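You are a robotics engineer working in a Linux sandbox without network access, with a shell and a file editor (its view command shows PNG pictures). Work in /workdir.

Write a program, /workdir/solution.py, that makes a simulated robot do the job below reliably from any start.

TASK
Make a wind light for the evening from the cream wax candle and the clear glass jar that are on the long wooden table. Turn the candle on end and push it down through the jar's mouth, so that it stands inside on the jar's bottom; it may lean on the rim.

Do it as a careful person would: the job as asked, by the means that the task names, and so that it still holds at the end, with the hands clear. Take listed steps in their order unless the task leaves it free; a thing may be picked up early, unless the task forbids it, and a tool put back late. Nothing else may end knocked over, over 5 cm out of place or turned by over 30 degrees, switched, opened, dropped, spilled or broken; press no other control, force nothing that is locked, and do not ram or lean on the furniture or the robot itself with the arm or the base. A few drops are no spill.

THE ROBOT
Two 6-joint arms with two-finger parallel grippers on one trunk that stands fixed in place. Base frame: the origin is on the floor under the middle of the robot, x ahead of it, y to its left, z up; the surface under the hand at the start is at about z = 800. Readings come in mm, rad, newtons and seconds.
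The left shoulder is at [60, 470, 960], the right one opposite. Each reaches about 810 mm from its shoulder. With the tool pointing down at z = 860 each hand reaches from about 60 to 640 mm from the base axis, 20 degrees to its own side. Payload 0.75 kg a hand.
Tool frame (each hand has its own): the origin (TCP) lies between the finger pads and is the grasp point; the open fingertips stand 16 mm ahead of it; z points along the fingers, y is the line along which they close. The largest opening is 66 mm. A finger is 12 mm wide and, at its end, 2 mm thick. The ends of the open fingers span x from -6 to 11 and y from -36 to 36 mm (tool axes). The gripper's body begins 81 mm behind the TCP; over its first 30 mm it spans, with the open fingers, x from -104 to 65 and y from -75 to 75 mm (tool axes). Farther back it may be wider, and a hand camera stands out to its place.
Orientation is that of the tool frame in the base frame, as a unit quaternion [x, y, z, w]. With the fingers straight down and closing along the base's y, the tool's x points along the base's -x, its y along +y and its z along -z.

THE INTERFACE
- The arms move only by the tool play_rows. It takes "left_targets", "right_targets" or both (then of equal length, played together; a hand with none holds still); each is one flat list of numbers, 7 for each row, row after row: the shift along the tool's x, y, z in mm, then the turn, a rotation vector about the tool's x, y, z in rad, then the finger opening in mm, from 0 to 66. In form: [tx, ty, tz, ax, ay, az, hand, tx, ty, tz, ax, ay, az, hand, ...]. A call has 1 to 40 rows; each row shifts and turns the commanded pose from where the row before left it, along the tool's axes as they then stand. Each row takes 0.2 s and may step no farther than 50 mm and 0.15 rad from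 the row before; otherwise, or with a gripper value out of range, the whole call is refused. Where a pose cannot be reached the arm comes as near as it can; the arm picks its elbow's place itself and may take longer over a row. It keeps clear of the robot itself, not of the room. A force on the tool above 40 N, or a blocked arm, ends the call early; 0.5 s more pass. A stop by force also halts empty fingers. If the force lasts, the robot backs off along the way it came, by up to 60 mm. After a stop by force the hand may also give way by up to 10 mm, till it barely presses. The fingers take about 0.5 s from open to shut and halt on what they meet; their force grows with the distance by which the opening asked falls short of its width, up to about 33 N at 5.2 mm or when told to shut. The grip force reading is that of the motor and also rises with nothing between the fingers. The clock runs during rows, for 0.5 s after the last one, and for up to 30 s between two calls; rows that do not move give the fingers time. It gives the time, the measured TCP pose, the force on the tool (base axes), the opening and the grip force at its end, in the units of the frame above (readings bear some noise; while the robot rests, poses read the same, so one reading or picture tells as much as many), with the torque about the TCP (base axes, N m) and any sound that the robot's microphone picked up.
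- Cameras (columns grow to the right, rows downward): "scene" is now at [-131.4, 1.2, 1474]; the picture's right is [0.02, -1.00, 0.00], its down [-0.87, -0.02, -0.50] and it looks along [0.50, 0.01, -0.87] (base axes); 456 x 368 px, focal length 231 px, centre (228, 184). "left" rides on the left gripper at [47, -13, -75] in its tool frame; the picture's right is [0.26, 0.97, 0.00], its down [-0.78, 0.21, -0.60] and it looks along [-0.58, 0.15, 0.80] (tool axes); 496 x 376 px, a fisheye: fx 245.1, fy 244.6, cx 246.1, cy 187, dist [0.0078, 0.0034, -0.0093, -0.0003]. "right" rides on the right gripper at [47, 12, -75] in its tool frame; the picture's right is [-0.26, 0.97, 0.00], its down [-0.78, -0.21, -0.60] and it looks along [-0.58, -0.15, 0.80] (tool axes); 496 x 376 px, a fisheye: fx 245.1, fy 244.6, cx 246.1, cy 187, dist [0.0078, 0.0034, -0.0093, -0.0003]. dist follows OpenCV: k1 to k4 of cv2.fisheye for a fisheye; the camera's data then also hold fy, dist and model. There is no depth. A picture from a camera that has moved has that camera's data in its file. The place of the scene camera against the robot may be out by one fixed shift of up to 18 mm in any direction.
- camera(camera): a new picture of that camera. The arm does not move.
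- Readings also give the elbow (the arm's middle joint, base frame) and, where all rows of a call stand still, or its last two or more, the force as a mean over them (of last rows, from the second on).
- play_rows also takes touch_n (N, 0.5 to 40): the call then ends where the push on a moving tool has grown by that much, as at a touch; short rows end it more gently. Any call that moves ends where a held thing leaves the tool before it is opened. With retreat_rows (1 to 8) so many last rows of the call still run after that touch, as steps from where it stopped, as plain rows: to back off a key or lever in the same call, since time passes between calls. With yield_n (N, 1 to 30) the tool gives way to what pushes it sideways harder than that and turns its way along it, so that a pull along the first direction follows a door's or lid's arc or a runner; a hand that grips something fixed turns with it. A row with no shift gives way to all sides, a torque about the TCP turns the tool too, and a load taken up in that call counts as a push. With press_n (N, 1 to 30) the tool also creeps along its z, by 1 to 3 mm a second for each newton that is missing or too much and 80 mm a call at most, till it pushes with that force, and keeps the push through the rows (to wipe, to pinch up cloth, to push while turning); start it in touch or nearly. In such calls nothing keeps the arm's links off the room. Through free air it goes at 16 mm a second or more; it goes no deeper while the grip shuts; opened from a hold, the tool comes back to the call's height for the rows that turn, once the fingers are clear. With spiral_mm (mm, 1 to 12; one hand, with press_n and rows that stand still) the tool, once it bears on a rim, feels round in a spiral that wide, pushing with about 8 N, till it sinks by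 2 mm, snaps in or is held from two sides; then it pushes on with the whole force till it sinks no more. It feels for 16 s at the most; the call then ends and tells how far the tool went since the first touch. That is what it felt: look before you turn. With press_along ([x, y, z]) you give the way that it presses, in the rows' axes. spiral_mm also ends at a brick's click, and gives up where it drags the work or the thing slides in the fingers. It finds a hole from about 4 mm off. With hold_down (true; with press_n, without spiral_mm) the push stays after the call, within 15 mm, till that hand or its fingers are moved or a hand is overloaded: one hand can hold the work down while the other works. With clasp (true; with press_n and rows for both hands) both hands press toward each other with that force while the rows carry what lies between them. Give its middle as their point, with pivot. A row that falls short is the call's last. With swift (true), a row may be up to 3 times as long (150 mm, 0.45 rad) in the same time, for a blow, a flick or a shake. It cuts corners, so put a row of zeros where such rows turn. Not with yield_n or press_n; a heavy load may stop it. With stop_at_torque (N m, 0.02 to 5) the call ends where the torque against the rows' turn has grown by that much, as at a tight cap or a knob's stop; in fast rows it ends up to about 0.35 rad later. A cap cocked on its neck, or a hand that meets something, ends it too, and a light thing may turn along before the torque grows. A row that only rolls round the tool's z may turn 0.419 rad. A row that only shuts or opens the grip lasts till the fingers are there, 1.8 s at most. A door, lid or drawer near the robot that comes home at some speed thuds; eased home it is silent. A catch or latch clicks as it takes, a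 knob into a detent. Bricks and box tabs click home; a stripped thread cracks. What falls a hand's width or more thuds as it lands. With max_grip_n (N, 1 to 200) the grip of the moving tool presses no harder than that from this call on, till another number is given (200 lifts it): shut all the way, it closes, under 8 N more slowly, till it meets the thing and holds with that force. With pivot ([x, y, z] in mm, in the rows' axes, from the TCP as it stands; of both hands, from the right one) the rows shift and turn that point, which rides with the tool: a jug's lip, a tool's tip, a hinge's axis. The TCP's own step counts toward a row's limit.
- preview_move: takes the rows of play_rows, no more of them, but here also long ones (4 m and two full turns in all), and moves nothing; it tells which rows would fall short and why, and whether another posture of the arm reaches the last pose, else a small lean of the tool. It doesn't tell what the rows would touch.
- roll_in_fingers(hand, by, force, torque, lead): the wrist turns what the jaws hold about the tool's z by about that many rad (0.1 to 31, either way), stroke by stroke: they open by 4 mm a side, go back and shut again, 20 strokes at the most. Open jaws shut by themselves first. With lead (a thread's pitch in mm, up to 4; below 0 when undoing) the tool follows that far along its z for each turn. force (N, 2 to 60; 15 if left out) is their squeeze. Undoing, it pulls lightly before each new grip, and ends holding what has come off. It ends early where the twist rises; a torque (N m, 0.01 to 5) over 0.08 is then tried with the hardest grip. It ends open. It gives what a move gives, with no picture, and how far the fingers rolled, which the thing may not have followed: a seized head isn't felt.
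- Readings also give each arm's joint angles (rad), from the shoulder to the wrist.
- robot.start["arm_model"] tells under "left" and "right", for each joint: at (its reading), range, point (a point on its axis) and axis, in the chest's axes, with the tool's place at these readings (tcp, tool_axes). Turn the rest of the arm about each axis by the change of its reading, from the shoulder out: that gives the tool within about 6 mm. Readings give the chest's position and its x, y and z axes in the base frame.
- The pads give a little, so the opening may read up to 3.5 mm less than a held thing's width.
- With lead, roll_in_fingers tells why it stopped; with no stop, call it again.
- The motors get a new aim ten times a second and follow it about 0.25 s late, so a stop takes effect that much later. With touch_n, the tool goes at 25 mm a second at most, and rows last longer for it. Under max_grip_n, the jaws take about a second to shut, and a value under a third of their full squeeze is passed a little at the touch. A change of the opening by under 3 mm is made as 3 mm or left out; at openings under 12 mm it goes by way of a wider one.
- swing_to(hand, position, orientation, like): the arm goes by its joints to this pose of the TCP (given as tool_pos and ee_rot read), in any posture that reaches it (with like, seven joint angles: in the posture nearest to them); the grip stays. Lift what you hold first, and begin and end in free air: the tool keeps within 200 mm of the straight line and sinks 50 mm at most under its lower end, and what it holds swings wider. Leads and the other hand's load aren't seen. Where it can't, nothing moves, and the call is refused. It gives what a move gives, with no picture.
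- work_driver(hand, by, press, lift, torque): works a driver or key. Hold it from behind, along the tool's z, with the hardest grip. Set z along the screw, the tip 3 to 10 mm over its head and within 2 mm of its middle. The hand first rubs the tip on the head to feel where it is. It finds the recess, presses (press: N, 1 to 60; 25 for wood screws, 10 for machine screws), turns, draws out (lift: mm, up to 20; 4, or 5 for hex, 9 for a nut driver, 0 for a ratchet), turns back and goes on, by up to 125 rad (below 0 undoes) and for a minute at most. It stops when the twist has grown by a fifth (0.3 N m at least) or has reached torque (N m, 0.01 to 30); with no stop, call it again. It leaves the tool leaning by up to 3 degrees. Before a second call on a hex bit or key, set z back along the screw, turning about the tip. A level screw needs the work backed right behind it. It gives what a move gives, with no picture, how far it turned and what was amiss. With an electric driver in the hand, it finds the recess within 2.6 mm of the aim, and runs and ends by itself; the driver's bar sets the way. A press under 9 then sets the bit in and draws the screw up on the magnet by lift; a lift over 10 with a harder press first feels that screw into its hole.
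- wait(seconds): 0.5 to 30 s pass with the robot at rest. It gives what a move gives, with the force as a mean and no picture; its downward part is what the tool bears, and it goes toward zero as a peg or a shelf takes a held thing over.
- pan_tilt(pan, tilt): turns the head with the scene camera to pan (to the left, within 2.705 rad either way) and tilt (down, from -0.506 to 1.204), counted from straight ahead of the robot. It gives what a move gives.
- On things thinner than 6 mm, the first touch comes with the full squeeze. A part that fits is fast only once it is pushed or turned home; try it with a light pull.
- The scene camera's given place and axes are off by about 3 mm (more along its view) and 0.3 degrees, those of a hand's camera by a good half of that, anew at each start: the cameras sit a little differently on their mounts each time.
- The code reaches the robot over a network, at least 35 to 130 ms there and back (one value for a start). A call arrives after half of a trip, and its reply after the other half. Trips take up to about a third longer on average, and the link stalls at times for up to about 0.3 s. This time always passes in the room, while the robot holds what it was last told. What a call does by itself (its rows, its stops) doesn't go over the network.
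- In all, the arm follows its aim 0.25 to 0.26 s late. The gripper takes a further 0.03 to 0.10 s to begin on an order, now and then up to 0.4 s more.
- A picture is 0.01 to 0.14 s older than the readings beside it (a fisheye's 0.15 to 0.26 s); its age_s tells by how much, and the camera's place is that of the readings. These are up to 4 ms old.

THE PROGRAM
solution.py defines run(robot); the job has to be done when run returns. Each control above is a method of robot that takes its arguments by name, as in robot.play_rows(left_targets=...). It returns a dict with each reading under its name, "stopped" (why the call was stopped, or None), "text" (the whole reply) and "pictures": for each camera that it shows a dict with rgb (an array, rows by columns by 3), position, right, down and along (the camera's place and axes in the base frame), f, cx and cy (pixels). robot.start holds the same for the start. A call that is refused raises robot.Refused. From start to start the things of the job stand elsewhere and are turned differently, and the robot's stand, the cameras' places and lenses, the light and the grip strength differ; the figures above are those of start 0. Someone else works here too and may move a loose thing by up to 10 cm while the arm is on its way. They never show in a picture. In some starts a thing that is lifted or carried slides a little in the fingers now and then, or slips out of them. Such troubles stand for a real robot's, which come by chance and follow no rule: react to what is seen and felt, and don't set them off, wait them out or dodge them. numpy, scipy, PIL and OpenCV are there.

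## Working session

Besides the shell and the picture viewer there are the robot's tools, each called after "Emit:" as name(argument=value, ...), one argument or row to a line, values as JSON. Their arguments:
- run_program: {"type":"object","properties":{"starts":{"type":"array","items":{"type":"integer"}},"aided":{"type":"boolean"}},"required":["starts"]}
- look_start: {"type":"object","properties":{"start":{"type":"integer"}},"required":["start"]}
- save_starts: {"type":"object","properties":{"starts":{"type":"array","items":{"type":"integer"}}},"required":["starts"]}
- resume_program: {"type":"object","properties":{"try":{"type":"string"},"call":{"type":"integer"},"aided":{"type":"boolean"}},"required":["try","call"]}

Start 0 reads:
clock: 0.0
left_tool_pos: [338.4, 105.5, 1032.7]
left_ee_rot: [0.0, 1.0, 0.005, -0.003]
left_force: [-1.0, 0.2, -0.2]
left_torque: [-0.06, -0.04, -0.01]
left_grip_width: 65.9
left_grip_force: 0.0
left_joint angles: [0.92, 0.361, 0.0, 1.168, 0.0, 1.627, 0.918]
left_elbow: [158.2, 341.1, 1220.1]
right_tool_pos: [355.0, -221.5, 1046.2]
right_ee_rot: [-0.003, 1.0, -0.004, -0.004]
right_force: [0.1, 0.6, 0.6]
right_torque: [0.06, -0.05, -0.01]
right_grip_width: 65.9
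right_grip_force: 0.1
right_joint angles: [0.7, 0.096, 0.0, 1.499, 0.0, 1.56, 0.695]
right_elbow: [127.9, -412.9, 1253.3]
chest position: [-0.0, 0.0, 960.0]
chest axes: [[1.0, 0.0004, 0.0], [-0.0004, 1.0, 0.0], [0.0, 0.0, 1.0]]
head pan, tilt: [0.017, 1.047]
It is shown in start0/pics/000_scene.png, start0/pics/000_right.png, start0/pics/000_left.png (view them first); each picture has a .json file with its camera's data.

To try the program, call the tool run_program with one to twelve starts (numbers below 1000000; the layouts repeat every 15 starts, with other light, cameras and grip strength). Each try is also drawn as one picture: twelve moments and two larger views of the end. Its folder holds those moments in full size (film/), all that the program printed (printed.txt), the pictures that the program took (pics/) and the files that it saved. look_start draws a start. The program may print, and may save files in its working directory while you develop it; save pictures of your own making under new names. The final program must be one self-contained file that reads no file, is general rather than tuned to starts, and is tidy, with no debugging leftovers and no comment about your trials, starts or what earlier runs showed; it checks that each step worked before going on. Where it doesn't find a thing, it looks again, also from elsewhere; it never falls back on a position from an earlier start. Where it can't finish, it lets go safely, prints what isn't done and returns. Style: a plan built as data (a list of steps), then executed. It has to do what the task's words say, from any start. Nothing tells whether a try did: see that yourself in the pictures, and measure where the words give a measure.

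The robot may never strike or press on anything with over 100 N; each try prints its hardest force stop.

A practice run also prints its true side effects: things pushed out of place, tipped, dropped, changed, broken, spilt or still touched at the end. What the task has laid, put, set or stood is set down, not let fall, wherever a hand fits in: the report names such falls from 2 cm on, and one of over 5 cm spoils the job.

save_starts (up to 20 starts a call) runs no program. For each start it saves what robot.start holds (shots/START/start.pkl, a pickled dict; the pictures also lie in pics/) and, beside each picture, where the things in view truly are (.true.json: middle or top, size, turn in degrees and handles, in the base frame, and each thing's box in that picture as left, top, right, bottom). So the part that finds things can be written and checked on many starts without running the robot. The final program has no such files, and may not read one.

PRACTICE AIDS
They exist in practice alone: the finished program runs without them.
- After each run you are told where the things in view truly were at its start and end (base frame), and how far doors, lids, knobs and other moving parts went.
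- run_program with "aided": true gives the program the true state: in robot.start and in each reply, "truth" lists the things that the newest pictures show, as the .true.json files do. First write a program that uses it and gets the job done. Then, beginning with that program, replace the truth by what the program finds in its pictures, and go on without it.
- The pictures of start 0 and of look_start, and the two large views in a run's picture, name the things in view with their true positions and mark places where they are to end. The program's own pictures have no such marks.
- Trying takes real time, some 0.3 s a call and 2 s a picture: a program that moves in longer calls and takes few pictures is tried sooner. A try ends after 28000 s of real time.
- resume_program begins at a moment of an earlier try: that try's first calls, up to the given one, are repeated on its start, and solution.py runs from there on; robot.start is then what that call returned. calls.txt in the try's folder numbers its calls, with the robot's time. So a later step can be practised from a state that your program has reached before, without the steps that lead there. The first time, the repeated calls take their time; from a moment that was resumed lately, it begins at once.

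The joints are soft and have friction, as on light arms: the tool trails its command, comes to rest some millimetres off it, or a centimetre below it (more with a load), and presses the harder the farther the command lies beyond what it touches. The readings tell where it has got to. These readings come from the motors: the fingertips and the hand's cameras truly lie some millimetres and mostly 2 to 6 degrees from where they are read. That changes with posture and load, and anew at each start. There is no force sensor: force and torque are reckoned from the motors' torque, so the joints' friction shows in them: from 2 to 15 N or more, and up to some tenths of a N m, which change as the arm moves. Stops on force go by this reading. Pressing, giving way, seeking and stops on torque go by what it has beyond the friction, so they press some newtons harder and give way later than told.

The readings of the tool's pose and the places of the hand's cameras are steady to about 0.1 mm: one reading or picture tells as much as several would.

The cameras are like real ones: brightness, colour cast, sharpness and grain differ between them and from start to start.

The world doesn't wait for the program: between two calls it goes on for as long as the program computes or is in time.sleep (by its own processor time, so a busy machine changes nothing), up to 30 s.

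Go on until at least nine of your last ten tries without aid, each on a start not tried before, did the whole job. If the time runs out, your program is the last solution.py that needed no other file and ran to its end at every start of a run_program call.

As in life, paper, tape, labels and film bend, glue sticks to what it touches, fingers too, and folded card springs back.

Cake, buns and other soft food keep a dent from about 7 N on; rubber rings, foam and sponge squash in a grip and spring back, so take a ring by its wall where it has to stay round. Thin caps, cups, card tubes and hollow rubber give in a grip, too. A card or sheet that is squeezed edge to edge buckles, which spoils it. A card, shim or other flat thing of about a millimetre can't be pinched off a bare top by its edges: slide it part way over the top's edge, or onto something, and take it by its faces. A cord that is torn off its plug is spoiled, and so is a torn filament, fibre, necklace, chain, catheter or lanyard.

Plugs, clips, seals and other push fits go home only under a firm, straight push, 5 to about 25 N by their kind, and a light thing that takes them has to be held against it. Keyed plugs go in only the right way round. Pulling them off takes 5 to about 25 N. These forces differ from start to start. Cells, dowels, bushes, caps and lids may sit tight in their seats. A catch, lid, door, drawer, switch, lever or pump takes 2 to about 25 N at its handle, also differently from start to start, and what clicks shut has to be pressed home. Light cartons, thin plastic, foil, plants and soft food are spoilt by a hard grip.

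```bash
cd /workdir; ls -laR . | head -50; for f in start0/pics/*.json; do echo $f; cat $f; echo; done
```

```text
.:
total 16
drwxr-xr-x  4 agent agent 4096 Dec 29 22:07 .
drwxr-xr-x 22 root  root  4096 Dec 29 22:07 ..
drwxr-xr-x  2 agent agent 4096 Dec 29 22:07 pics
drwxr-xr-x  3 agent agent 4096 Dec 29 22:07 start0

./pics:
total 8
drwxr-xr-x 2 agent agent 4096 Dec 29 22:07 .
drwxr-xr-x 4 agent agent 4096 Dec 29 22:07 ..

./start0:
total 12
drwxr-xr-x 3 agent agent 4096 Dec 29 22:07 .
drwxr-xr-x 4 agent agent 4096 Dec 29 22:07 ..
drwxr-xr-x 2 agent agent 4096 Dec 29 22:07 pics

./start0/pics:
total 836
drwxr-xr-x 2 agent agent   4096 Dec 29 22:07 .
drwxr-xr-x 3 agent agent   4096 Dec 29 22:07 ..
-rw-r--r-- 1 agent agent    269 Jan  1  1970 000_left.json
-rw-r--r-- 1 agent agent 292783 Jan  1  1970 000_left.png
-rw-r--r-- 1 agent agent    275 Jan  1  1970 000_right.json
-rw-r--r-- 1 agent agent 274491 Jan  1  1970 000_right.png
-rw-r--r-- 1 agent agent    194 Jan  1  1970 000_scene.json
-rw-r--r-- 1 agent agent 258101 Jan  1  1970 000_scene.png
start0/pics/000_left.json
{"position": [291.8, 92.4, 1108.0], "right": [-0.2548, 0.967, 0.0117], "down": [0.78, 0.1984, 0.5935], "along": [0.5715, 0.1604, -0.8047], "f": 245.1, "cx": 246.1, "cy": 187.0, "fy": 244.6, "dist": [0.0078, 0.0034, -0.0093, -0.0003], "model": "fisheye", "age_s": 0.203}
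start0/pics/000_right.json
{"position": [307.7, -208.5, 1122.9], "right": [0.2518, 0.9677, -0.0105], "down": [0.7815, -0.1969, 0.592], "along": [0.5708, -0.1573, -0.8059], "f": 245.1, "cx": 246.1, "cy": 187.0, "fy": 244.6, "dist": [0.0078, 0.0034, -0.0093, -0.0003], "model": "fisheye", "age_s": 0.196}
start0/pics/000_scene.json
{"position": [-131.4, 1.2, 1474.0], "right": [0.0177, -0.9998, 0.0], "down": [-0.866, -0.0153, -0.4999], "along": [0.4998, 0.0088, -0.8661], "f": 230.7, "cx": 228.0, "cy": 184.0, "age_s": 0.047}
```

View /workdir/start0/pics/000_scene.png

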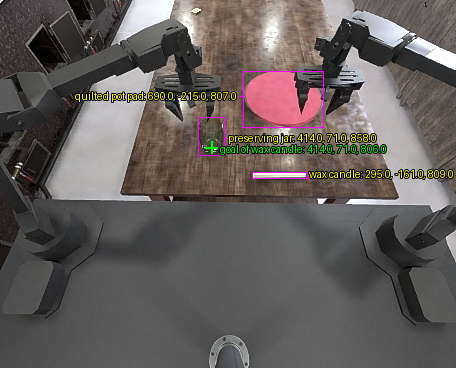

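View /workdir/start0/pics/000_right.png

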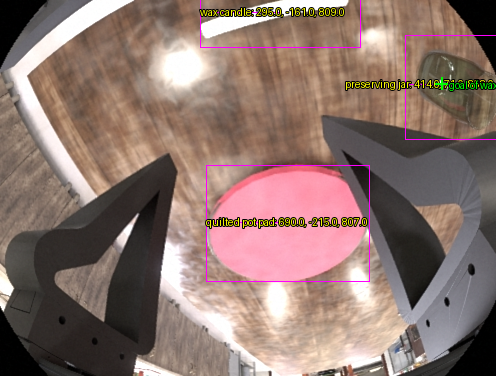

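View /workdir/start0/pics/000_left.png

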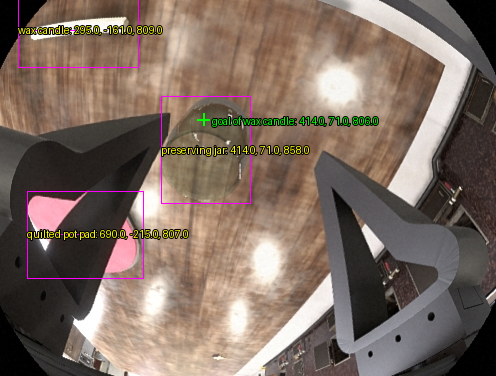

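Emit:
save_starts(
  starts=[0,1,2,3,4,5,6,7,8,9,10,11,12,13,14,15,16,17,18,19],
)

```text
shots/0: start.pkl, pics/000_scene.true.json, pics/000_right.true.json, pics/000_left.true.json
shots/1: start.pkl, pics/000_scene.true.json, pics/000_right.true.json, pics/000_left.true.json
shots/2: start.pkl, pics/000_scene.true.json, pics/000_right.true.json, pics/000_left.true.json
shots/3: start.pkl, pics/000_scene.true.json, pics/000_right.true.json, pics/000_left.true.json
shots/4: start.pkl, pics/000_scene.true.json, pics/000_right.true.json, pics/000_left.true.json
shots/5: start.pkl, pics/000_scene.true.json, pics/000_right.true.json, pics/000_left.true.json
shots/6: start.pkl, pics/000_scene.true.json, pics/000_right.true.json, pics/000_left.true.json
shots/7: start.pkl, pics/000_scene.true.json, pics/000_right.true.json, pics/000_left.true.json
shots/8: start.pkl, pics/000_scene.true.json, pics/000_right.true.json, pics/000_left.true.json
shots/9: start.pkl, pics/000_scene.true.json, pics/000_right.true.json, pics/000_left.true.json
shots/10: start.pkl, pics/000_scene.true.json, pics/000_right.true.json, pics/000_left.true.json
shots/11: start.pkl, pics/000_scene.true.json, pics/000_right.true.json, pics/000_left.true.json
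shots/12: start.pkl, pics/000_scene.true.json, pics/000_right.true.json, pics/000_left.true.json
shots/13: start.pkl, pics/000_scene.true.json, pics/000_right.true.json, pics/000_left.true.json
shots/14: start.pkl, pics/000_scene.true.json, pics/000_right.true.json, pics/000_left.true.json
shots/15: start.pkl, pics/000_scene.true.json, pics/000_right.true.json, pics/000_left.true.json
shots/16: start.pkl, pics/000_scene.true.json, pics/000_right.true.json, pics/000_left.true.json
shots/17: start.pkl, pics/000_scene.true.json, pics/000_right.true.json, pics/000_left.true.json
shots/18: start.pkl, pics/000_scene.true.json, pics/000_right.true.json, pics/000_left.true.json
shots/19: start.pkl, pics/000_scene.true.json, pics/000_right.true.json, pics/000_left.true.json
```

```bash
cd /workdir; nproc; free -g; python3 -c "import cv2, numpy, scipy, PIL; print(cv2.__version__, numpy.__version__, scipy.__version__, PIL.__version__)"; python3 --version; pip list 2>/dev/null
```

```text
2
               total        used        free      shared  buff/cache   available
Mem:               3           0           3           0           0           3
Swap:              0           0           0
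4.12.0 2.3.5 1.16.1 12.3.0
Python 3.13.15
```

```bash
cd /workdir; cat shots/0/pics/000_scene.true.json; echo; python3 -c "
import pickle
s=pickle.load(open('shots/0/start.pkl','rb'))
for k,v in s.items():
    if k=='pictures':
        for c,p in v.items(): print(c,{a:(b if a!='rgb' else b.shape) for a,b in p.items()})
    else: print(k,':',v)
"; ls -R shots/0
```

```text
{"time_s": 0.0, "things": [{"name": "wax candle", "centre": [295.0, -161.0, 809.0], "size": [180.0, 20.0, 17.0], "yaw": 92.0, "tilt": 0, "foot_top_z": [800.0, 817.0], "box": [252, 172, 306, 178]}, {"name": "jar", "top": [414.0, 71.0, 806.0], "size": [57.0, 57.0], "yaw": 177.0}, {"name": "preserving jar", "centre": [414.0, 71.0, 858.0], "size": [88.0, 88.0, 116.0], "yaw": 177.0, "tilt": 0, "foot_top_z": [800.0, 916.0], "box": [198, 117, 224, 155]}, {"name": "quilted pot pad", "centre": [690.0, -215.0, 807.0], "corners": [[522.0, -193.0, 808.0], [647.0, -376.0, 808.0], [858.0, -237.0, 808.0], [733.0, -54.0, 808.0]], "top_z": 816.0, "box": [243, 71, 323, 127]}]}
stopped : None
text : clock: 0.0
left_tool_pos: [338.4, 105.5, 1032.7]
left_ee_rot: [0.0, 1.0, 0.005, -0.003]
left_force: [-1.0, 0.2, -0.2]
left_torque: [-0.06, -0.04, -0.01]
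left_grip_width: 65.9
left_grip_force: 0.0
left_joint angles: [0.92, 0.361, 0.0, 1.168, 0.0, 1.627, 0.918]
left_elbow: [158.2, 341.1, 1220.1]
right_tool_pos: [355.0, -221.5, 1046.2]
right_ee_rot: [-0.003, 1.0, -0.004, -0.004]
right_force: [0.1, 0.6, 0.6]
right_torque: [0.06, -0.05, -0.01]
right_grip_width: 65.9
right_grip_force: 0.1
right_joint angles: [0.7, 0.096, 0.0, 1.499, 0.0, 1.56, 0.695]
right_elbow: [127.9, -412.9, 1253.3]
chest position: [-0.0, 0.0, 960.0]
chest axes: [[1.0, 0.0004, 0.0], [-0.0004, 1.0, 0.0], [0.0, 0.0, 1.0]]
head pan, tilt: [0.017, 1.047]
clock : 0.0
left_tool_pos : [338.4, 105.5, 1032.7]
left_ee_rot : [0.0, 1.0, 0.005, -0.003]
left_force : [-1.0, 0.2, -0.2]
left_torque : [-0.06, -0.04, -0.01]
left_grip_width : 65.9
left_grip_force : 0.0
left_joint angles : [0.92, 0.361, 0.0, 1.168, 0.0, 1.627, 0.918]
left_elbow : [158.2, 341.1, 1220.1]
right_tool_pos : [355.0, -221.5, 1046.2]
right_ee_rot : [-0.003, 1.0, -0.004, -0.004]
right_force : [0.1, 0.6, 0.6]
right_torque : [0.06, -0.05, -0.01]
right_grip_width : 65.9
right_grip_force : 0.1
right_joint angles : [0.7, 0.096, 0.0, 1.499, 0.0, 1.56, 0.695]
right_elbow : [127.9, -412.9, 1253.3]
chest position : [-0.0, 0.0, 960.0]
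chest axes : [[1.0, 0.0004, 0.0], [-0.0004, 1.0, 0.0], [0.0, 0.0, 1.0]]
head pan, tilt : [0.017, 1.047]
scene {'position': array([-1.314e+02,  1.200e+00,  1.474e+03]), 'right': array([ 0.0177, -0.9998,  0.    ]), 'down': array([-0.866 , -0.0153, -0.4999]), 'along': array([ 0.4998,  0.0088, -0.8661]), 'f': 230.7, 'cx': 228.0, 'cy': 184.0, 'age_s': 0.047, 'rgb': (368, 456, 3)}
right {'position': array([ 307.7, -208.5, 1122.9]), 'right': array([ 0.2518,  0.9677, -0.0105]), 'down': array([ 0.7815, -0.1969,  0.592 ]), 'along': array([ 0.5708, -0.1573, -0.8059]), 'f': 245.1, 'cx': 246.1, 'cy': 187.0, 'fy': 244.6, 'dist': array([ 0.0078,  0.0034, -0.0093, -0.0003]), 'model': 'fisheye', 'age_s': 0.196, 'rgb': (376, 496, 3)}
left {'position': array([ 291.8,   92.4, 1108. ]), 'right': array([-0.2548,  0.967 ,  0.0117]), 'down': array([0.78  , 0.1984, 0.5935]), 'along': array([ 0.5715,  0.1604, -0.8047]), 'f': 245.1, 'cx': 246.1, 'cy': 187.0, 'fy': 244.6, 'dist': array([ 0.0078,  0.0034, -0.0093, -0.0003]), 'model': 'fisheye', 'age_s': 0.203, 'rgb': (376, 496, 3)}
arm_model : {'left': {'at': [0.91926, 0.36111, 0.0, 1.16675, -0.00035, 1.627, 0.91787], 'range': [[-3.05433, 3.05433], [-1.81514, 1.22173], [0.0, 0.0], [0.03491, 3.10669], [-3.05433, 3.05433], [-1.8326, 2.19911], [-3.05433, 3.05433]], 'point': [[60.0, 470.0, -48.0], [60.0, 470.0, 0.0], [60.0, 470.0, 0.0], [158.1, 341.4, 259.6], [279.2, 182.5, 268.2], [339.8, 103.1, 272.5], [339.0, 104.2, 167.8]], 'axis': [[0.0, 0.0, -1.0], [0.7952, 0.6064, 0.0], [0.0, 0.0, 0.0], [0.7952, 0.6064, 0.0], [-0.6059, 0.7944, -0.0429], [0.7951, 0.6064, 0.0003], [0.0079, -0.0108, 0.9999]], 'slides': [False, False, False, False, False, False, False], 'tcp': [338.3, 105.3, 72.8], 'tool_axes': [[-1.0, 0.0005, 0.0071], [0.0006, 0.9999, 0.0108], [-0.0071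, 0.0108, -0.9999]]}, 'right': {'at': [0.70023, 0.09617, 0.0, 1.49854, -0.00017, 1.55963, 0.69482], 'range': [[-3.05433, 3.05433], [-1.81514, 1.22173], [0.0, 0.0], [0.03491, 3.10669], [-3.05433, 3.05433], [-1.8326, 2.19911], [-3.05433, 3.05433]], 'point': [[60.0, -470.0, -48.1], [60.0, -470.0, 0.0], [60.0, -470.0, 0.0], [127.3, -413.3, 292.9], [280.2, -284.4, 288.1], [356.7, -220.0, 285.7], [355.7, -220.9, 181.0]], 'axis': [[0.0, 0.0, 1.0], [-0.6444, 0.7647, 0.0], [0.0, 0.0, 0.0], [-0.6444, 0.7647, 0.0], [0.7645, 0.6442, -0.0239], [-0.6444, 0.7647, -0.0001], [-0.0096, -0.0083, -0.9999]], 'slides': [False, False, False, False, False, False, False], 'tcp': [354.8, -221.6, 86.0], 'tool_axes': [[-1.0, -0.0045, 0.0089], [-0.0046, 1.0, -0.0082], [-0.0088, -0.0083, -0.9999]]}}
shots/0:
pics
start.pkl

shots/0/pics:
000_left.json
000_left.png
000_left.true.json
000_right.json
000_right.png
000_right.true.json
000_scene.json
000_scene.png
000_scene.true.json
```

```bash
cd /workdir; python3 -c "
import pickle, json
for i in range(20):
    s=pickle.load(open(f'shots/{i}/start.pkl','rb'))
    t=json.load(open(f'shots/{i}/pics/000_scene.true.json'))
    print(i, s['left_tool_pos'], s['right_tool_pos'], s['head pan, tilt'], s['pictures']['scene']['position'], s['pictures']['scene']['f'], s['chest position'], s['pictures']['scene']['rgb'].shape, s['pictures']['left']['rgb'].shape, s['pictures']['left']['f'])
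    for th in t['things']: print('    ',{k:v for k,v in th.items() if k not in ('box','corners')})
"
python3 -c "
import pickle, numpy as np
from PIL import Image
ims=[pickle.load(open(f'/workdir/shots/{i}/start.pkl','rb'))['pictures']['scene']['rgb'] for i in range(20)]
for k in range(2):
    rows=[np.hstack(ims[k*9+r*3:k*9+r*3+3]) for r in range(3)]
    Image.fromarray(np.vstack(rows)).save(f'/workdir/pics/m{k}.png')
"
```

```text
0 [338.4, 105.5, 1032.7] [355.0, -221.5, 1046.2] [0.017, 1.047] [-1.314e+02  1.200e+00  1.474e+03] 230.7 [-0.0, 0.0, 960.0] (368, 456, 3) (376, 496, 3) 245.1
     {'name': 'wax candle', 'centre': [295.0, -161.0, 809.0], 'size': [180.0, 20.0, 17.0], 'yaw': 92.0, 'tilt': 0, 'foot_top_z': [800.0, 817.0]}
     {'name': 'jar', 'top': [414.0, 71.0, 806.0], 'size': [57.0, 57.0], 'yaw': 177.0}
     {'name': 'preserving jar', 'centre': [414.0, 71.0, 858.0], 'size': [88.0, 88.0, 116.0], 'yaw': 177.0, 'tilt': 0, 'foot_top_z': [800.0, 916.0]}
     {'name': 'quilted pot pad', 'centre': [690.0, -215.0, 807.0], 'top_z': 816.0}
1 [347.9, 317.4, 1063.0] [352.8, -27.8, 990.0] [0.44, 0.853] [-125.7   38.2 1490. ] 197.9 [-0.1, -0.1, 960.0] (368, 456, 3) (376, 496, 3) 245.1
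     {'name': 'wax candle', 'centre': [440.0, 45.0, 809.0], 'size': [180.0, 20.0, 17.0], 'yaw': 79.0, 'tilt': 0, 'foot_top_z': [800.0, 817.0]}
     {'name': 'jar', 'top': [561.0, 269.0, 806.0], 'size': [57.0, 57.0], 'yaw': -159.0}
     {'name': 'preserving jar', 'centre': [561.0, 269.0, 858.0], 'size': [88.0, 88.0, 116.0], 'yaw': -159.0, 'tilt': 0, 'foot_top_z': [800.0, 916.0]}
     {'name': 'quilted pot pad', 'centre': [690.0, -165.0, 807.0], 'top_z': 816.0}
2 [272.6, 100.8, 1060.5] [328.7, -131.7, 1046.2] [-0.079, 0.944] [-123.6   -6.6 1482.2] 198.6 [-0.0, 0.1, 960.0] (368, 456, 3) (376, 496, 3) 245.1
     {'name': 'wax candle', 'centre': [360.0, -98.0, 809.0], 'size': [180.0, 20.0, 17.0], 'yaw': -116.0, 'tilt': 0, 'foot_top_z': [800.0, 817.0]}
     {'name': 'jar', 'top': [408.0, 77.0, 806.0], 'size': [57.0, 57.0], 'yaw': 56.0}
     {'name': 'preserving jar', 'centre': [408.0, 77.0, 858.0], 'size': [88.0, 88.0, 116.0], 'yaw': 56.0, 'tilt': 0, 'foot_top_z': [800.0, 916.0]}
     {'name': 'quilted pot pad', 'centre': [690.0, -165.0, 807.0], 'top_z': 816.0}
3 [289.2, -11.7, 990.1] [338.3, -401.4, 1035.2] [-0.565, 0.738] [-125.4  -51.9 1500.7] 172.0 [0.0, -0.1, 960.0] (368, 456, 3) (376, 496, 3) 245.1
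     {'name': 'wax candle', 'centre': [404.0, -271.0, 809.0], 'size': [180.0, 20.0, 17.0], 'yaw': 26.0, 'tilt': 0, 'foot_top_z': [800.0, 817.0]}
     {'name': 'jar', 'top': [424.0, -132.0, 806.0], 'size': [57.0, 57.0], 'yaw': 97.0}
     {'name': 'preserving jar', 'centre': [424.0, -132.0, 858.0], 'size': [88.0, 88.0, 116.0], 'yaw': 97.0, 'tilt': 0, 'foot_top_z': [800.0, 916.0]}
4 [281.4, 68.5, 1050.8] [337.8, -247.1, 1041.6] [-0.112, 0.869] [-118.7   -9.8 1488.6] 210.6 [-0.1, 0.1, 959.9] (368, 456, 3) (376, 496, 3) 245.1
     {'name': 'wax candle', 'centre': [497.0, -232.0, 809.0], 'size': [180.0, 20.0, 17.0], 'yaw': 63.0, 'tilt': 0, 'foot_top_z': [800.0, 817.0]}
     {'name': 'jar', 'top': [424.0, 26.0, 806.0], 'size': [57.0, 57.0], 'yaw': -58.0}
     {'name': 'preserving jar', 'centre': [424.0, 26.0, 858.0], 'size': [88.0, 88.0, 116.0], 'yaw': -58.0, 'tilt': 0, 'foot_top_z': [800.0, 916.0]}
5 [353.0, 24.3, 989.9] [389.2, -427.8, 1071.6] [-0.367, 1.108] [-141.1  -25.2 1469.4] 176.9 [-0.0, 0.1, 960.0] (368, 456, 3) (376, 496, 3) 245.1
     {'name': 'wax candle', 'centre': [415.0, -250.0, 809.0], 'size': [180.0, 20.0, 17.0], 'yaw': -164.0, 'tilt': 0, 'foot_top_z': [800.0, 817.0]}
     {'name': 'jar', 'top': [346.0, -25.0, 806.0], 'size': [57.0, 57.0], 'yaw': -97.0}
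     {'name': 'preserving jar', 'centre': [346.0, -25.0, 858.0], 'size': [88.0, 88.0, 116.0], 'yaw': -97.0, 'tilt': 0, 'foot_top_z': [800.0, 916.0]}
6 [285.7, 51.2, 1074.7] [392.3, -284.9, 1050.6] [-0.101, 0.899] [-120.6   -8.8 1486. ] 212.8 [-0.0, -0.1, 960.0] (368, 456, 3) (376, 496, 3) 245.1
     {'name': 'wax candle', 'centre': [356.0, -208.0, 809.0], 'size': [180.0, 20.0, 17.0], 'yaw': -74.0, 'tilt': 0, 'foot_top_z': [800.0, 817.0]}
     {'name': 'jar', 'top': [385.0, 110.0, 806.0], 'size': [57.0, 57.0], 'yaw': -124.0}
     {'name': 'preserving jar', 'centre': [385.0, 110.0, 858.0], 'size': [88.0, 88.0, 116.0], 'yaw': -124.0, 'tilt': 0, 'foot_top_z': [800.0, 916.0]}
     {'name': 'quilted pot pad', 'centre': [690.0, -165.0, 807.0], 'top_z': 816.0}
7 [434.7, 275.1, 1014.6] [339.5, -102.5, 1021.3] [-0.01, 1.066] [-1.3290e+02 -8.0000e-01  1.4725e+03] 188.4 [0.0, 0.1, 959.9] (368, 456, 3) (376, 496, 3) 245.1
     {'name': 'wax candle', 'centre': [402.0, -138.0, 809.0], 'size': [180.0, 20.0, 17.0], 'yaw': -113.0, 'tilt': 0, 'foot_top_z': [800.0, 817.0]}
     {'name': 'jar', 'top': [483.0, 297.0, 806.0], 'size': [57.0, 57.0], 'yaw': -92.0}
     {'name': 'preserving jar', 'centre': [483.0, 297.0, 858.0], 'size': [88.0, 88.0, 116.0], 'yaw': -92.0, 'tilt': 0, 'foot_top_z': [800.0, 916.0]}
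     {'name': 'quilted pot pad', 'centre': [690.0, -165.0, 807.0], 'top_z': 816.0}
8 [402.9, 378.7, 1032.0] [354.2, 1.3, 992.4] [0.031, 0.862] [-117.7    2.9 1489.2] 187.9 [0.3, -0.0, 960.1] (368, 456, 3) (376, 496, 3) 245.1
     {'name': 'wax candle', 'centre': [294.0, -21.0, 809.0], 'size': [180.0, 20.0, 17.0], 'yaw': 58.0, 'tilt': 0, 'foot_top_z': [800.0, 817.0]}
     {'name': 'jar', 'top': [264.0, 203.0, 806.0], 'size': [57.0, 57.0], 'yaw': -100.0}
     {'name': 'preserving jar', 'centre': [264.0, 203.0, 858.0], 'size': [88.0, 88.0, 116.0], 'yaw': -100.0, 'tilt': 0, 'foot_top_z': [800.0, 916.0]}
     {'name': 'quilted pot pad', 'centre': [690.0, -165.0, 807.0], 'top_z': 816.0}
9 [278.1, 82.7, 1078.1] [373.0, -189.6, 1028.0] [0.026, 1.098] [-135.5    1.9 1470.2] 218.5 [-0.1, 0.1, 960.0] (368, 456, 3) (376, 496, 3) 245.1
     {'name': 'wax candle', 'centre': [433.0, -160.0, 809.0], 'size': [180.0, 20.0, 17.0], 'yaw': 103.0, 'tilt': 0, 'foot_top_z': [800.0, 817.0]}
     {'name': 'jar', 'top': [320.0, 48.0, 806.0], 'size': [57.0, 57.0], 'yaw': 12.0}
     {'name': 'preserving jar', 'centre': [320.0, 48.0, 858.0], 'size': [88.0, 88.0, 116.0], 'yaw': 12.0, 'tilt': 0, 'foot_top_z': [800.0, 916.0]}
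     {'name': 'quilted pot pad', 'centre': [690.0, -115.0, 807.0], 'top_z': 816.0}
10 [281.2, 71.3, 1065.1] [317.5, -156.3, 1059.4] [-0.003, 0.745] [-1.108e+02 -3.000e-01  1.500e+03] 192.7 [-0.1, -0.1, 960.0] (368, 456, 3) (376, 496, 3) 245.1
     {'name': 'wax candle', 'centre': [428.0, -222.0, 809.0], 'size': [180.0, 20.0, 17.0], 'yaw': 156.0, 'tilt': 0, 'foot_top_z': [800.0, 817.0]}
     {'name': 'jar', 'top': [447.0, 115.0, 806.0], 'size': [57.0, 57.0], 'yaw': -164.0}
     {'name': 'preserving jar', 'centre': [447.0, 115.0, 858.0], 'size': [88.0, 88.0, 116.0], 'yaw': -164.0, 'tilt': 0, 'foot_top_z': [800.0, 916.0]}
     {'name': 'quilted pot pad', 'centre': [690.0, -165.0, 807.0], 'top_z': 816.0}
11 [354.0, -2.2, 988.4] [315.1, -382.8, 1119.1] [-0.579, 1.045] [-143.6  -41.5 1474.1] 192.3 [0.1, -0.1, 960.0] (368, 456, 3) (376, 496, 3) 245.1
     {'name': 'wax candle', 'centre': [429.0, -307.0, 809.0], 'size': [180.0, 20.0, 17.0], 'yaw': -97.0, 'tilt': 0, 'foot_top_z': [800.0, 817.0]}
     {'name': 'jar', 'top': [317.0, -59.0, 806.0], 'size': [57.0, 57.0], 'yaw': -125.0}
     {'name': 'preserving jar', 'centre': [317.0, -59.0, 858.0], 'size': [88.0, 88.0, 116.0], 'yaw': -125.0, 'tilt': 0, 'foot_top_z': [800.0, 916.0]}
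     {'name': 'quilted pot pad', 'centre': [690.0, -165.0, 807.0], 'top_z': 816.0}
12 [353.5, 20.6, 989.3] [434.9, -347.4, 1012.1] [-0.222, 0.944] [-125.5  -18.3 1482.1] 195.0 [0.0, 0.1, 960.0] (368, 456, 3) (376, 496, 3) 245.1
     {'name': 'wax candle', 'centre': [326.0, -200.0, 809.0], 'size': [180.0, 20.0, 17.0], 'yaw': 133.0, 'tilt': 0, 'foot_top_z': [800.0, 817.0]}
     {'name': 'jar', 'top': [303.0, 28.0, 806.0], 'size': [57.0, 57.0], 'yaw': -49.0}
     {'name': 'preserving jar', 'centre': [303.0, 28.0, 858.0], 'size': [88.0, 88.0, 116.0], 'yaw': -49.0, 'tilt': 0, 'foot_top_z': [800.0, 916.0]}
     {'name': 'quilted pot pad', 'centre': [690.0, -165.0, 807.0], 'top_z': 816.0}
13 [312.2, 167.7, 1058.2] [266.4, -114.6, 1091.8] [-0.178, 1.087] [-135.9  -12.9 1470.9] 173.2 [-0.1, 0.1, 959.9] (368, 456, 3) (376, 496, 3) 245.1
     {'name': 'wax candle', 'centre': [418.0, -183.0, 809.0], 'size': [180.0, 20.0, 17.0], 'yaw': -89.0, 'tilt': 0, 'foot_top_z': [800.0, 817.0]}
     {'name': 'jar', 'top': [434.0, 200.0, 806.0], 'size': [57.0, 57.0], 'yaw': -155.0}
     {'name': 'preserving jar', 'centre': [434.0, 200.0, 858.0], 'size': [88.0, 88.0, 116.0], 'yaw': -155.0, 'tilt': 0, 'foot_top_z': [800.0, 916.0]}
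14 [335.2, 114.0, 991.4] [365.0, -204.6, 1028.0] [-0.014, 1.025] [-1.2950e+02 -1.1000e+00  1.4757e+03] 231.3 [-0.1, -0.0, 960.0] (368, 456, 3) (376, 496, 3) 245.1
     {'name': 'wax candle', 'centre': [356.0, -213.0, 809.0], 'size': [180.0, 20.0, 17.0], 'yaw': -106.0, 'tilt': 0, 'foot_top_z': [800.0, 817.0]}
     {'name': 'jar', 'top': [472.0, 144.0, 806.0], 'size': [57.0, 57.0], 'yaw': -155.0}
     {'name': 'preserving jar', 'centre': [472.0, 144.0, 858.0], 'size': [88.0, 88.0, 116.0], 'yaw': -155.0, 'tilt': 0, 'foot_top_z': [800.0, 916.0]}
     {'name': 'quilted pot pad', 'centre': [690.0, -165.0, 807.0], 'top_z': 816.0}
15 [269.8, 106.7, 1068.3] [348.9, -231.5, 1035.9] [-0.398, 0.901] [-127.2  -33.7 1485.9] 176.3 [0.0, -0.0, 960.2] (368, 456, 3) (376, 496, 3) 245.1
     {'name': 'wax candle', 'centre': [295.0, -161.0, 809.0], 'size': [180.0, 20.0, 17.0], 'yaw': 92.0, 'tilt': 0, 'foot_top_z': [800.0, 817.0]}
     {'name': 'jar', 'top': [414.0, 71.0, 806.0], 'size': [57.0, 57.0], 'yaw': 177.0}
     {'name': 'preserving jar', 'centre': [414.0, 71.0, 858.0], 'size': [88.0, 88.0, 116.0], 'yaw': 177.0, 'tilt': 0, 'foot_top_z': [800.0, 916.0]}
     {'name': 'quilted pot pad', 'centre': [690.0, -215.0, 807.0], 'top_z': 816.0}
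16 [324.5, 337.8, 1120.2] [289.4, -23.2, 1063.9] [0.25, 0.88] [-121.6   21.8 1487.8] 187.3 [0.1, 0.0, 960.0] (368, 456, 3) (376, 496, 3) 245.1
     {'name': 'wax candle', 'centre': [440.0, 45.0, 809.0], 'size': [180.0, 20.0, 17.0], 'yaw': 79.0, 'tilt': 0, 'foot_top_z': [800.0, 817.0]}
     {'name': 'jar', 'top': [561.0, 269.0, 806.0], 'size': [57.0, 57.0], 'yaw': -159.0}
     {'name': 'preserving jar', 'centre': [561.0, 269.0, 858.0], 'size': [88.0, 88.0, 116.0], 'yaw': -159.0, 'tilt': 0, 'foot_top_z': [800.0, 916.0]}
17 [321.8, 148.9, 1027.1] [310.9, -170.3, 1094.0] [-0.199, 0.988] [-128.3  -15.9 1478.5] 224.0 [0.0, -0.1, 959.9] (368, 456, 3) (376, 496, 3) 245.1
     {'name': 'wax candle', 'centre': [360.0, -98.0, 809.0], 'size': [180.0, 20.0, 17.0], 'yaw': -116.0, 'tilt': 0, 'foot_top_z': [800.0, 817.0]}
     {'name': 'jar', 'top': [408.0, 77.0, 806.0], 'size': [57.0, 57.0], 'yaw': 56.0}
     {'name': 'preserving jar', 'centre': [408.0, 77.0, 858.0], 'size': [88.0, 88.0, 116.0], 'yaw': 56.0, 'tilt': 0, 'foot_top_z': [800.0, 916.0]}
18 [353.7, 5.5, 989.6] [360.2, -375.9, 1121.5] [-0.089, 0.88] [-119.3   -7.9 1487.7] 234.1 [0.0, -0.1, 960.0] (368, 456, 3) (376, 496, 3) 245.1
     {'name': 'wax candle', 'centre': [404.0, -271.0, 809.0], 'size': [180.0, 20.0, 17.0], 'yaw': 26.0, 'tilt': 0, 'foot_top_z': [800.0, 817.0]}
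     {'name': 'jar', 'top': [424.0, -132.0, 806.0], 'size': [57.0, 57.0], 'yaw': 97.0}
     {'name': 'preserving jar', 'centre': [424.0, -132.0, 858.0], 'size': [88.0, 88.0, 116.0], 'yaw': 97.0, 'tilt': 0, 'foot_top_z': [800.0, 916.0]}
19 [283.5, 58.9, 1064.0] [334.7, -250.7, 1101.9] [0.091, 0.81] [-114.9    8.3 1494. ] 197.3 [-0.1, -0.1, 960.0] (368, 456, 3) (376, 496, 3) 245.1
     {'name': 'wax candle', 'centre': [497.0, -232.0, 809.0], 'size': [180.0, 20.0, 17.0], 'yaw': 63.0, 'tilt': 0, 'foot_top_z': [800.0, 817.0]}
     {'name': 'jar', 'top': [424.0, 26.0, 806.0], 'size': [57.0, 57.0], 'yaw': -58.0}
     {'name': 'preserving jar', 'centre': [424.0, 26.0, 858.0], 'size': [88.0, 88.0, 116.0], 'yaw': -58.0, 'tilt': 0, 'foot_top_z': [800.0, 916.0]}
```

View /workdir/pics/m0.png

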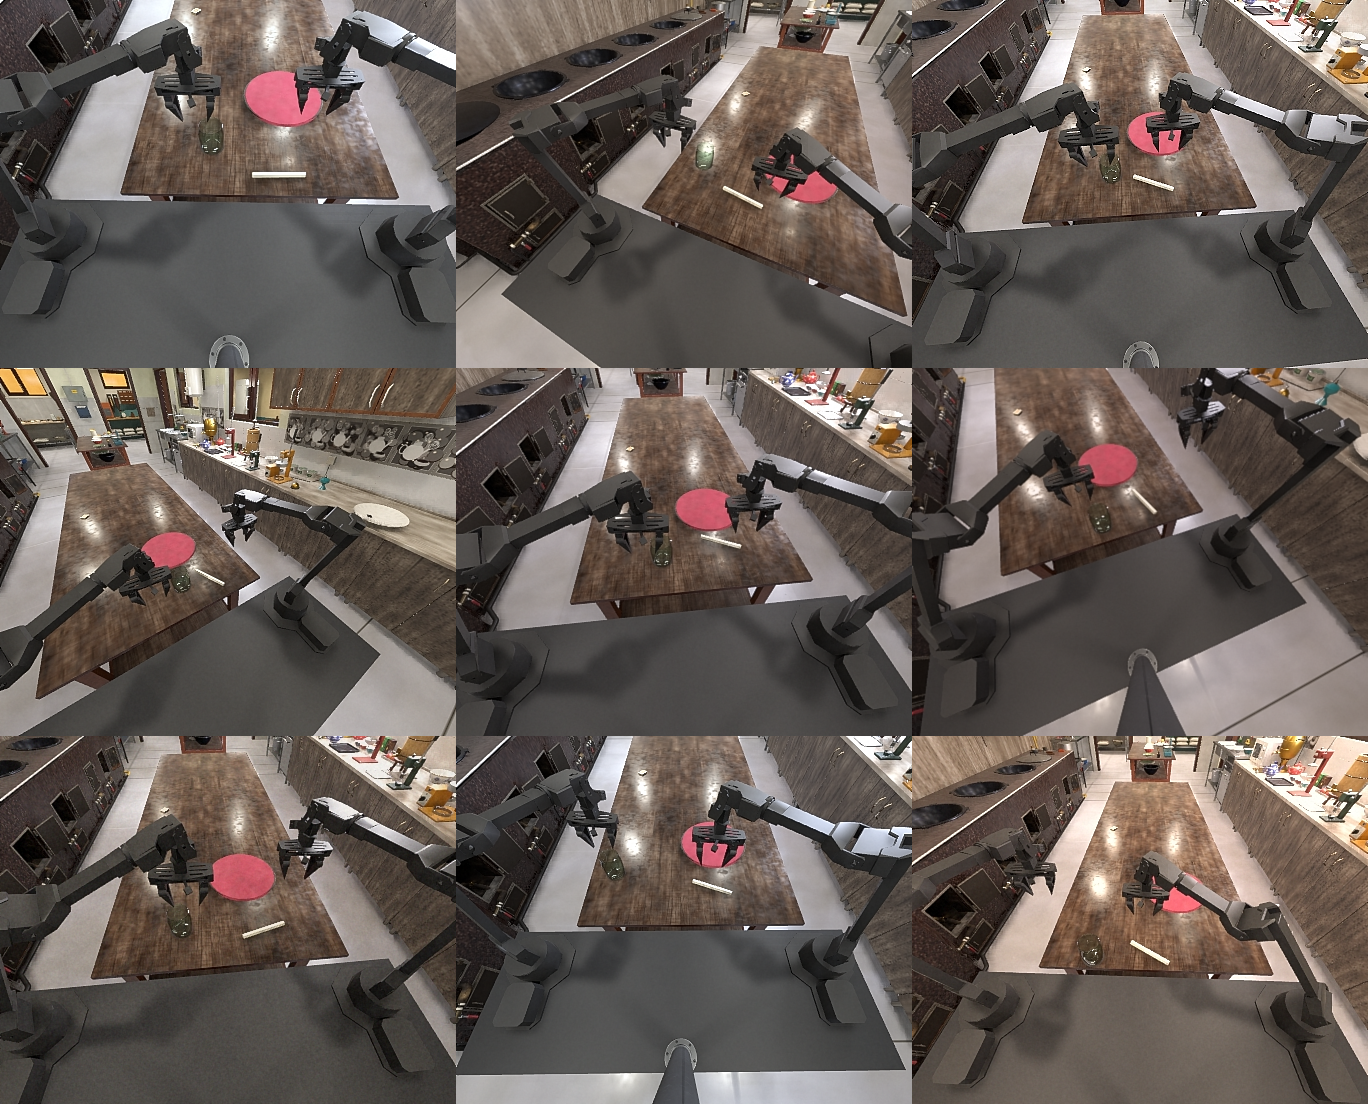

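View /workdir/pics/m1.png

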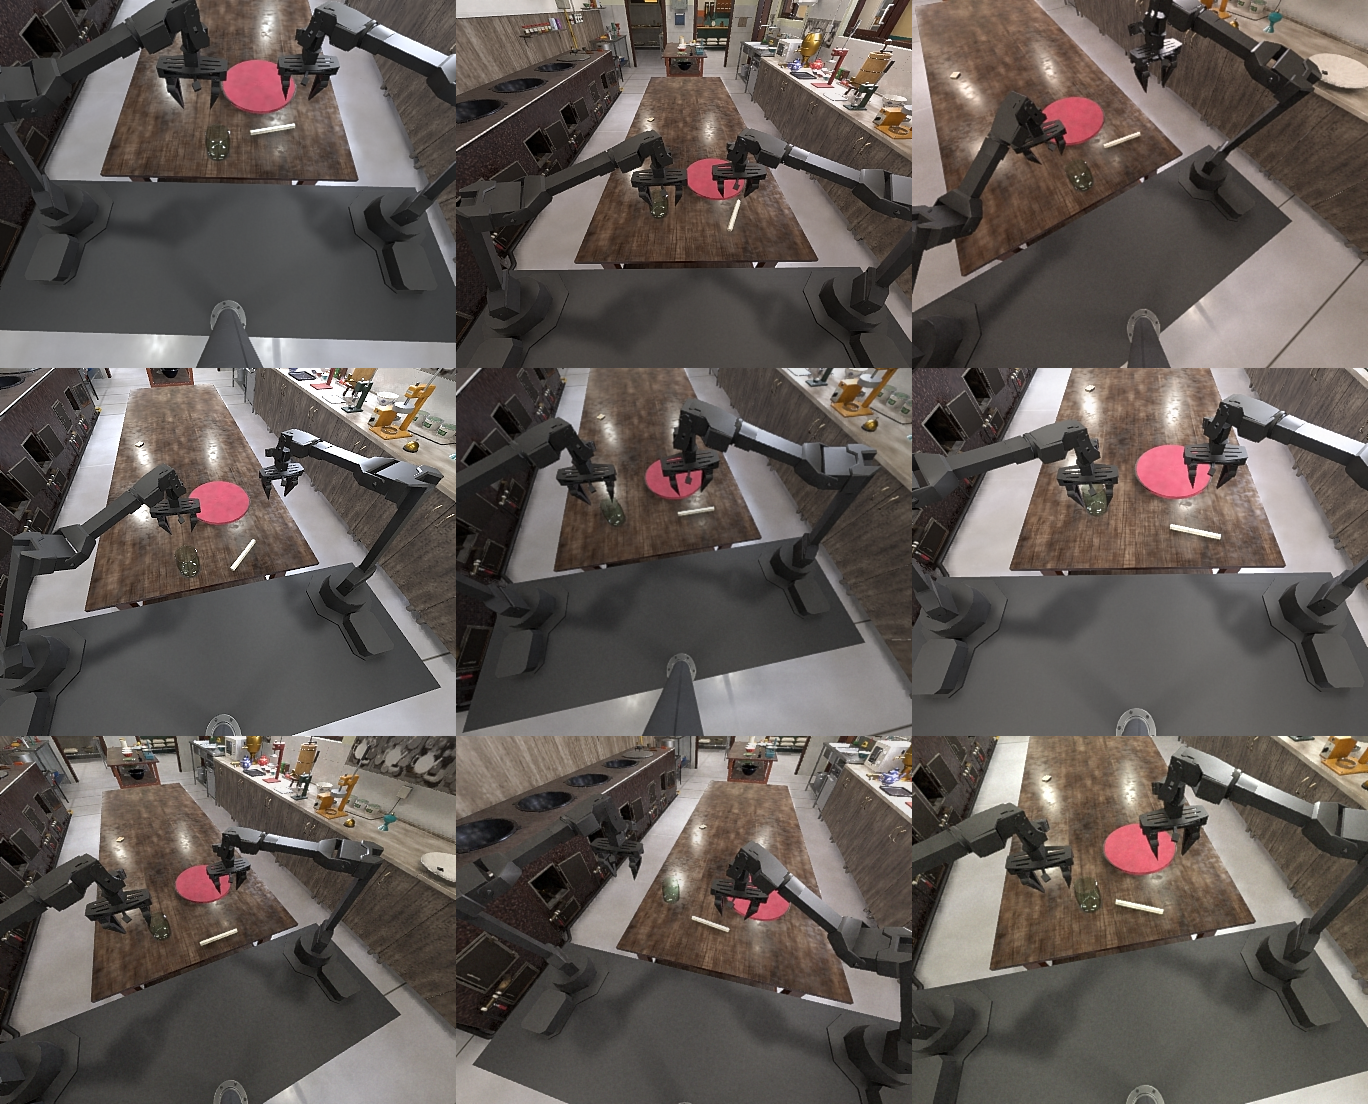

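```bash
cd /workdir; python3 -c "
import pickle, numpy as np, json
from PIL import Image
S=[pickle.load(open(f'/workdir/shots/{i}/start.pkl','rb')) for i in range(20)]
ims=[S[i]['pictures']['left']['rgb'] for i in (0,2,4,6,8,9)]
Image.fromarray(np.vstack([np.hstack(ims[:3]),np.hstack(ims[3:])])).save('pics/m2.png')
tiles=[]
for i in range(20):
    t=json.load(open(f'shots/{i}/pics/000_scene.true.json'))
    b=[x for x in t['things'] if x['name']=='preserving jar'][0]['box']
    cx,cy=(b[0]+b[2])//2,(b[1]+b[3])//2
    im=Image.fromarray(S[i]['pictures']['scene']['rgb']).crop((cx-30,cy-30,cx+30,cy+30)).resize((240,240),Image.BICUBIC)
    tiles.append(np.array(im))
Image.fromarray(np.vstack([np.hstack(tiles[r*5:r*5+5]) for r in range(4)])).save('pics/m3.png')
"
```

```text
(no output)
```

View /workdir/pics/m2.png

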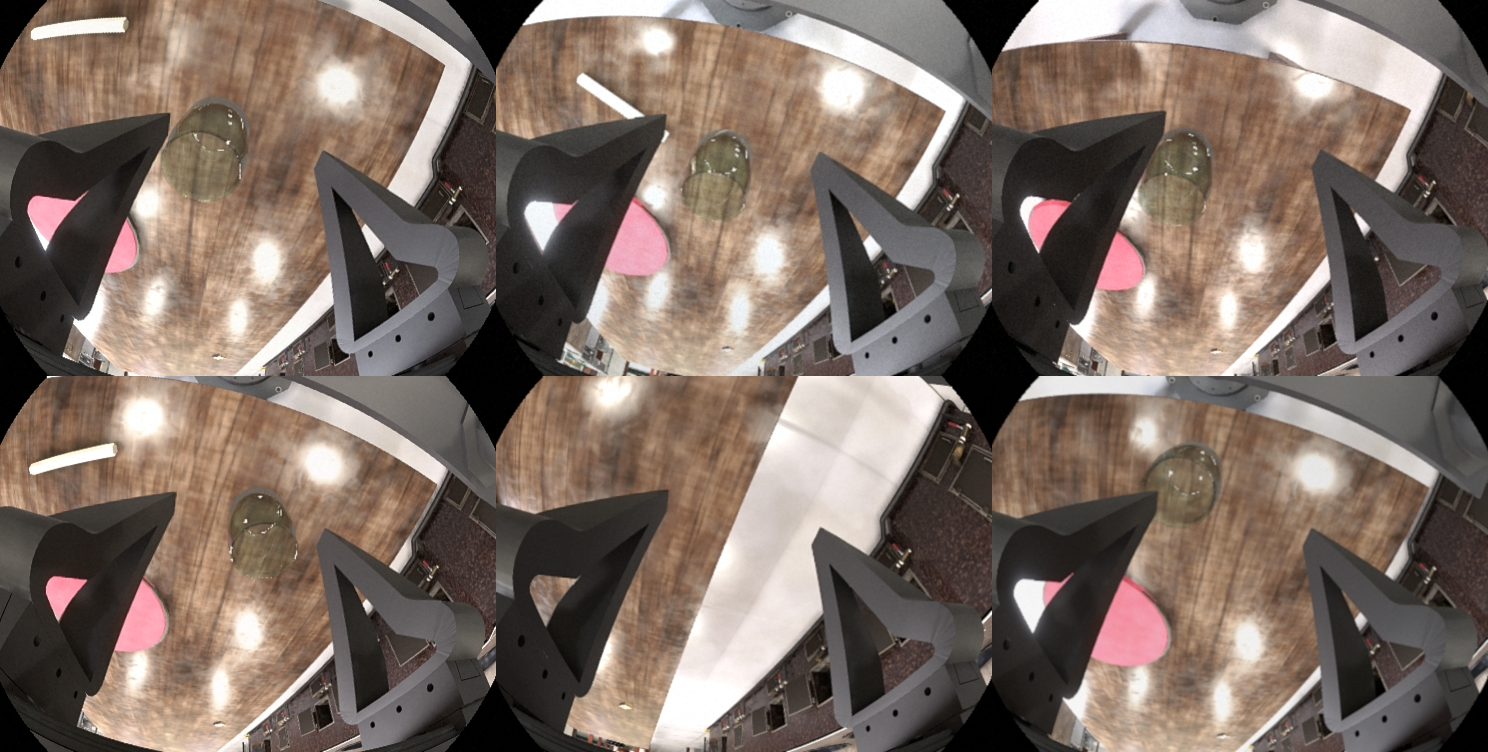

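View /workdir/pics/m3.png

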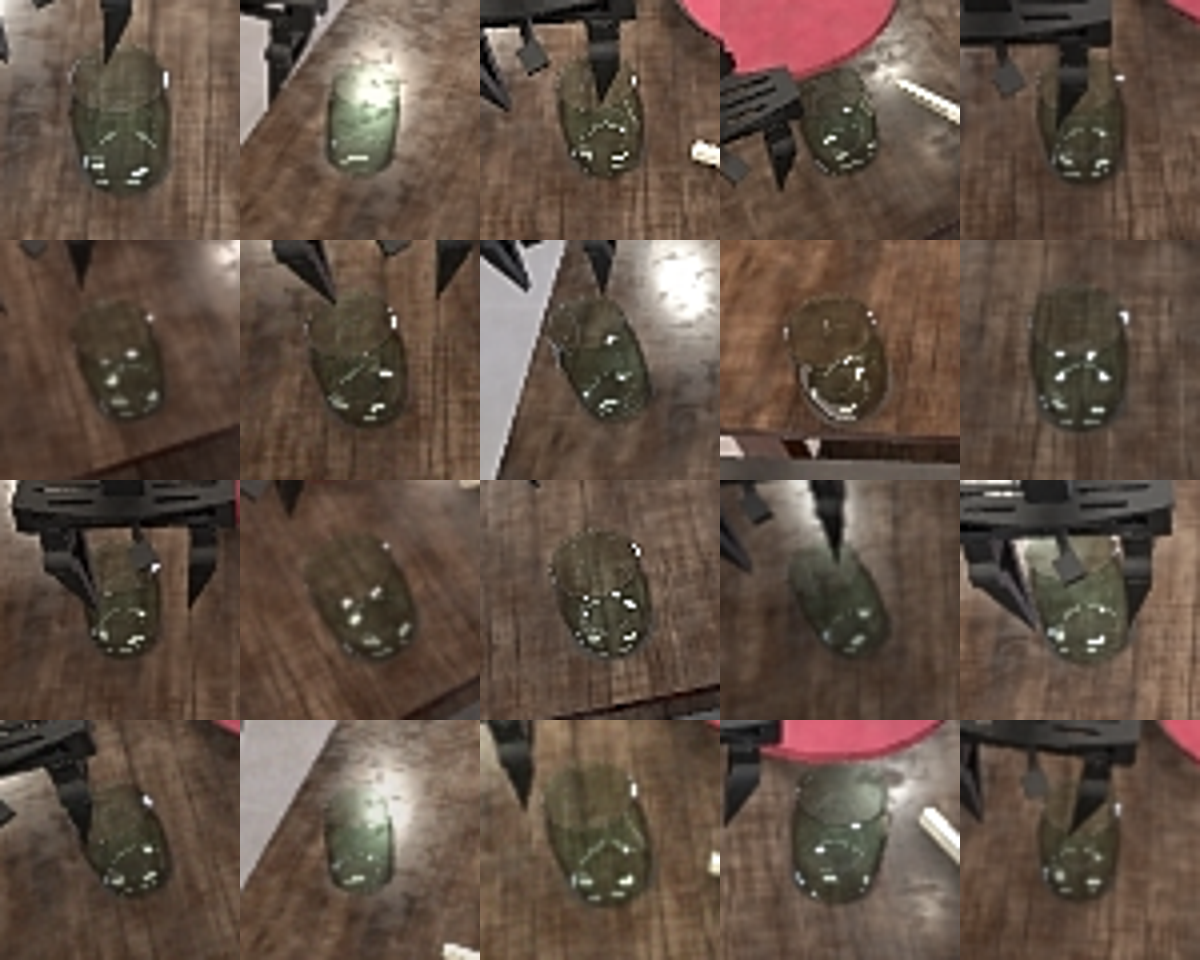

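```bash
cd /workdir; python3 -c "
import pickle, numpy as np, json
from PIL import Image
S=[pickle.load(open(f'/workdir/shots/{i}/start.pkl','rb')) for i in range(20)]
for name,out in (('wax candle','m4'),('preserving jar','m5')):
  tiles=[]
  for i in range(20):
    for c in ('left','right'):
      t=json.load(open(f'shots/{i}/pics/000_{c}.true.json'))
      b=[x for x in t['things'] if x['name']==name]
      if not b: continue
      b=b[0]['box']
      if b[0]<3 or b[1]<3 or b[2]>492: continue
      cx,cy=(b[0]+b[2])//2,(b[1]+b[3])//2
      im=Image.fromarray(S[i]['pictures'][c]['rgb']).crop((cx-90,cy-90,cx+90,cy+90)).resize((360,360),Image.BICUBIC)
      tiles.append(np.array(im))
  print(len(tiles))
  while len(tiles)<12: tiles.append(np.zeros_like(tiles[0]))
  Image.fromarray(np.vstack([np.hstack(tiles[r*4:r*4+4]) for r in range(3)])).save(f'pics/{out}.png')
"
```

```text
Traceback (most recent call last):
  File "<string>", line 12, in <module>
    b=b[0]['box']
      ~~~~^^^^^^^
KeyError: 'box'
```

View /workdir/pics/m4.png

```text
The path /workdir/pics/m4.png does not exist. Please provide a valid path.
```

View /workdir/pics/m5.png

```text
The path /workdir/pics/m5.png does not exist. Please provide a valid path.
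```

```bash
cd /workdir; python3 -c "
import pickle, numpy as np, json
from PIL import Image
S=[pickle.load(open(f'/workdir/shots/{i}/start.pkl','rb')) for i in range(20)]
for name,out in (('wax candle','m4'),('preserving jar','m5')):
  tiles=[]
  for i in range(20):
    for c in ('left','right'):
      t=json.load(open(f'shots/{i}/pics/000_{c}.true.json'))
      b=[x for x in t['things'] if x['name']==name and 'box' in x]
      if not b: continue
      b=b[0]['box']
      if b[0]<3 or b[1]<3 or b[2]>492: continue
      cx,cy=(b[0]+b[2])//2,(b[1]+b[3])//2
      im=Image.fromarray(S[i]['pictures'][c]['rgb']).crop((cx-90,cy-90,cx+90,cy+90)).resize((360,360),Image.BICUBIC)
      tiles.append(np.array(im))
  print(len(tiles))
  while len(tiles)<12: tiles.append(np.zeros_like(tiles[0]))
  Image.fromarray(np.vstack([np.hstack(tiles[r*4:r*4+4]) for r in range(3)])).save(f'pics/{out}.png')
"
```

```text
23
25
```

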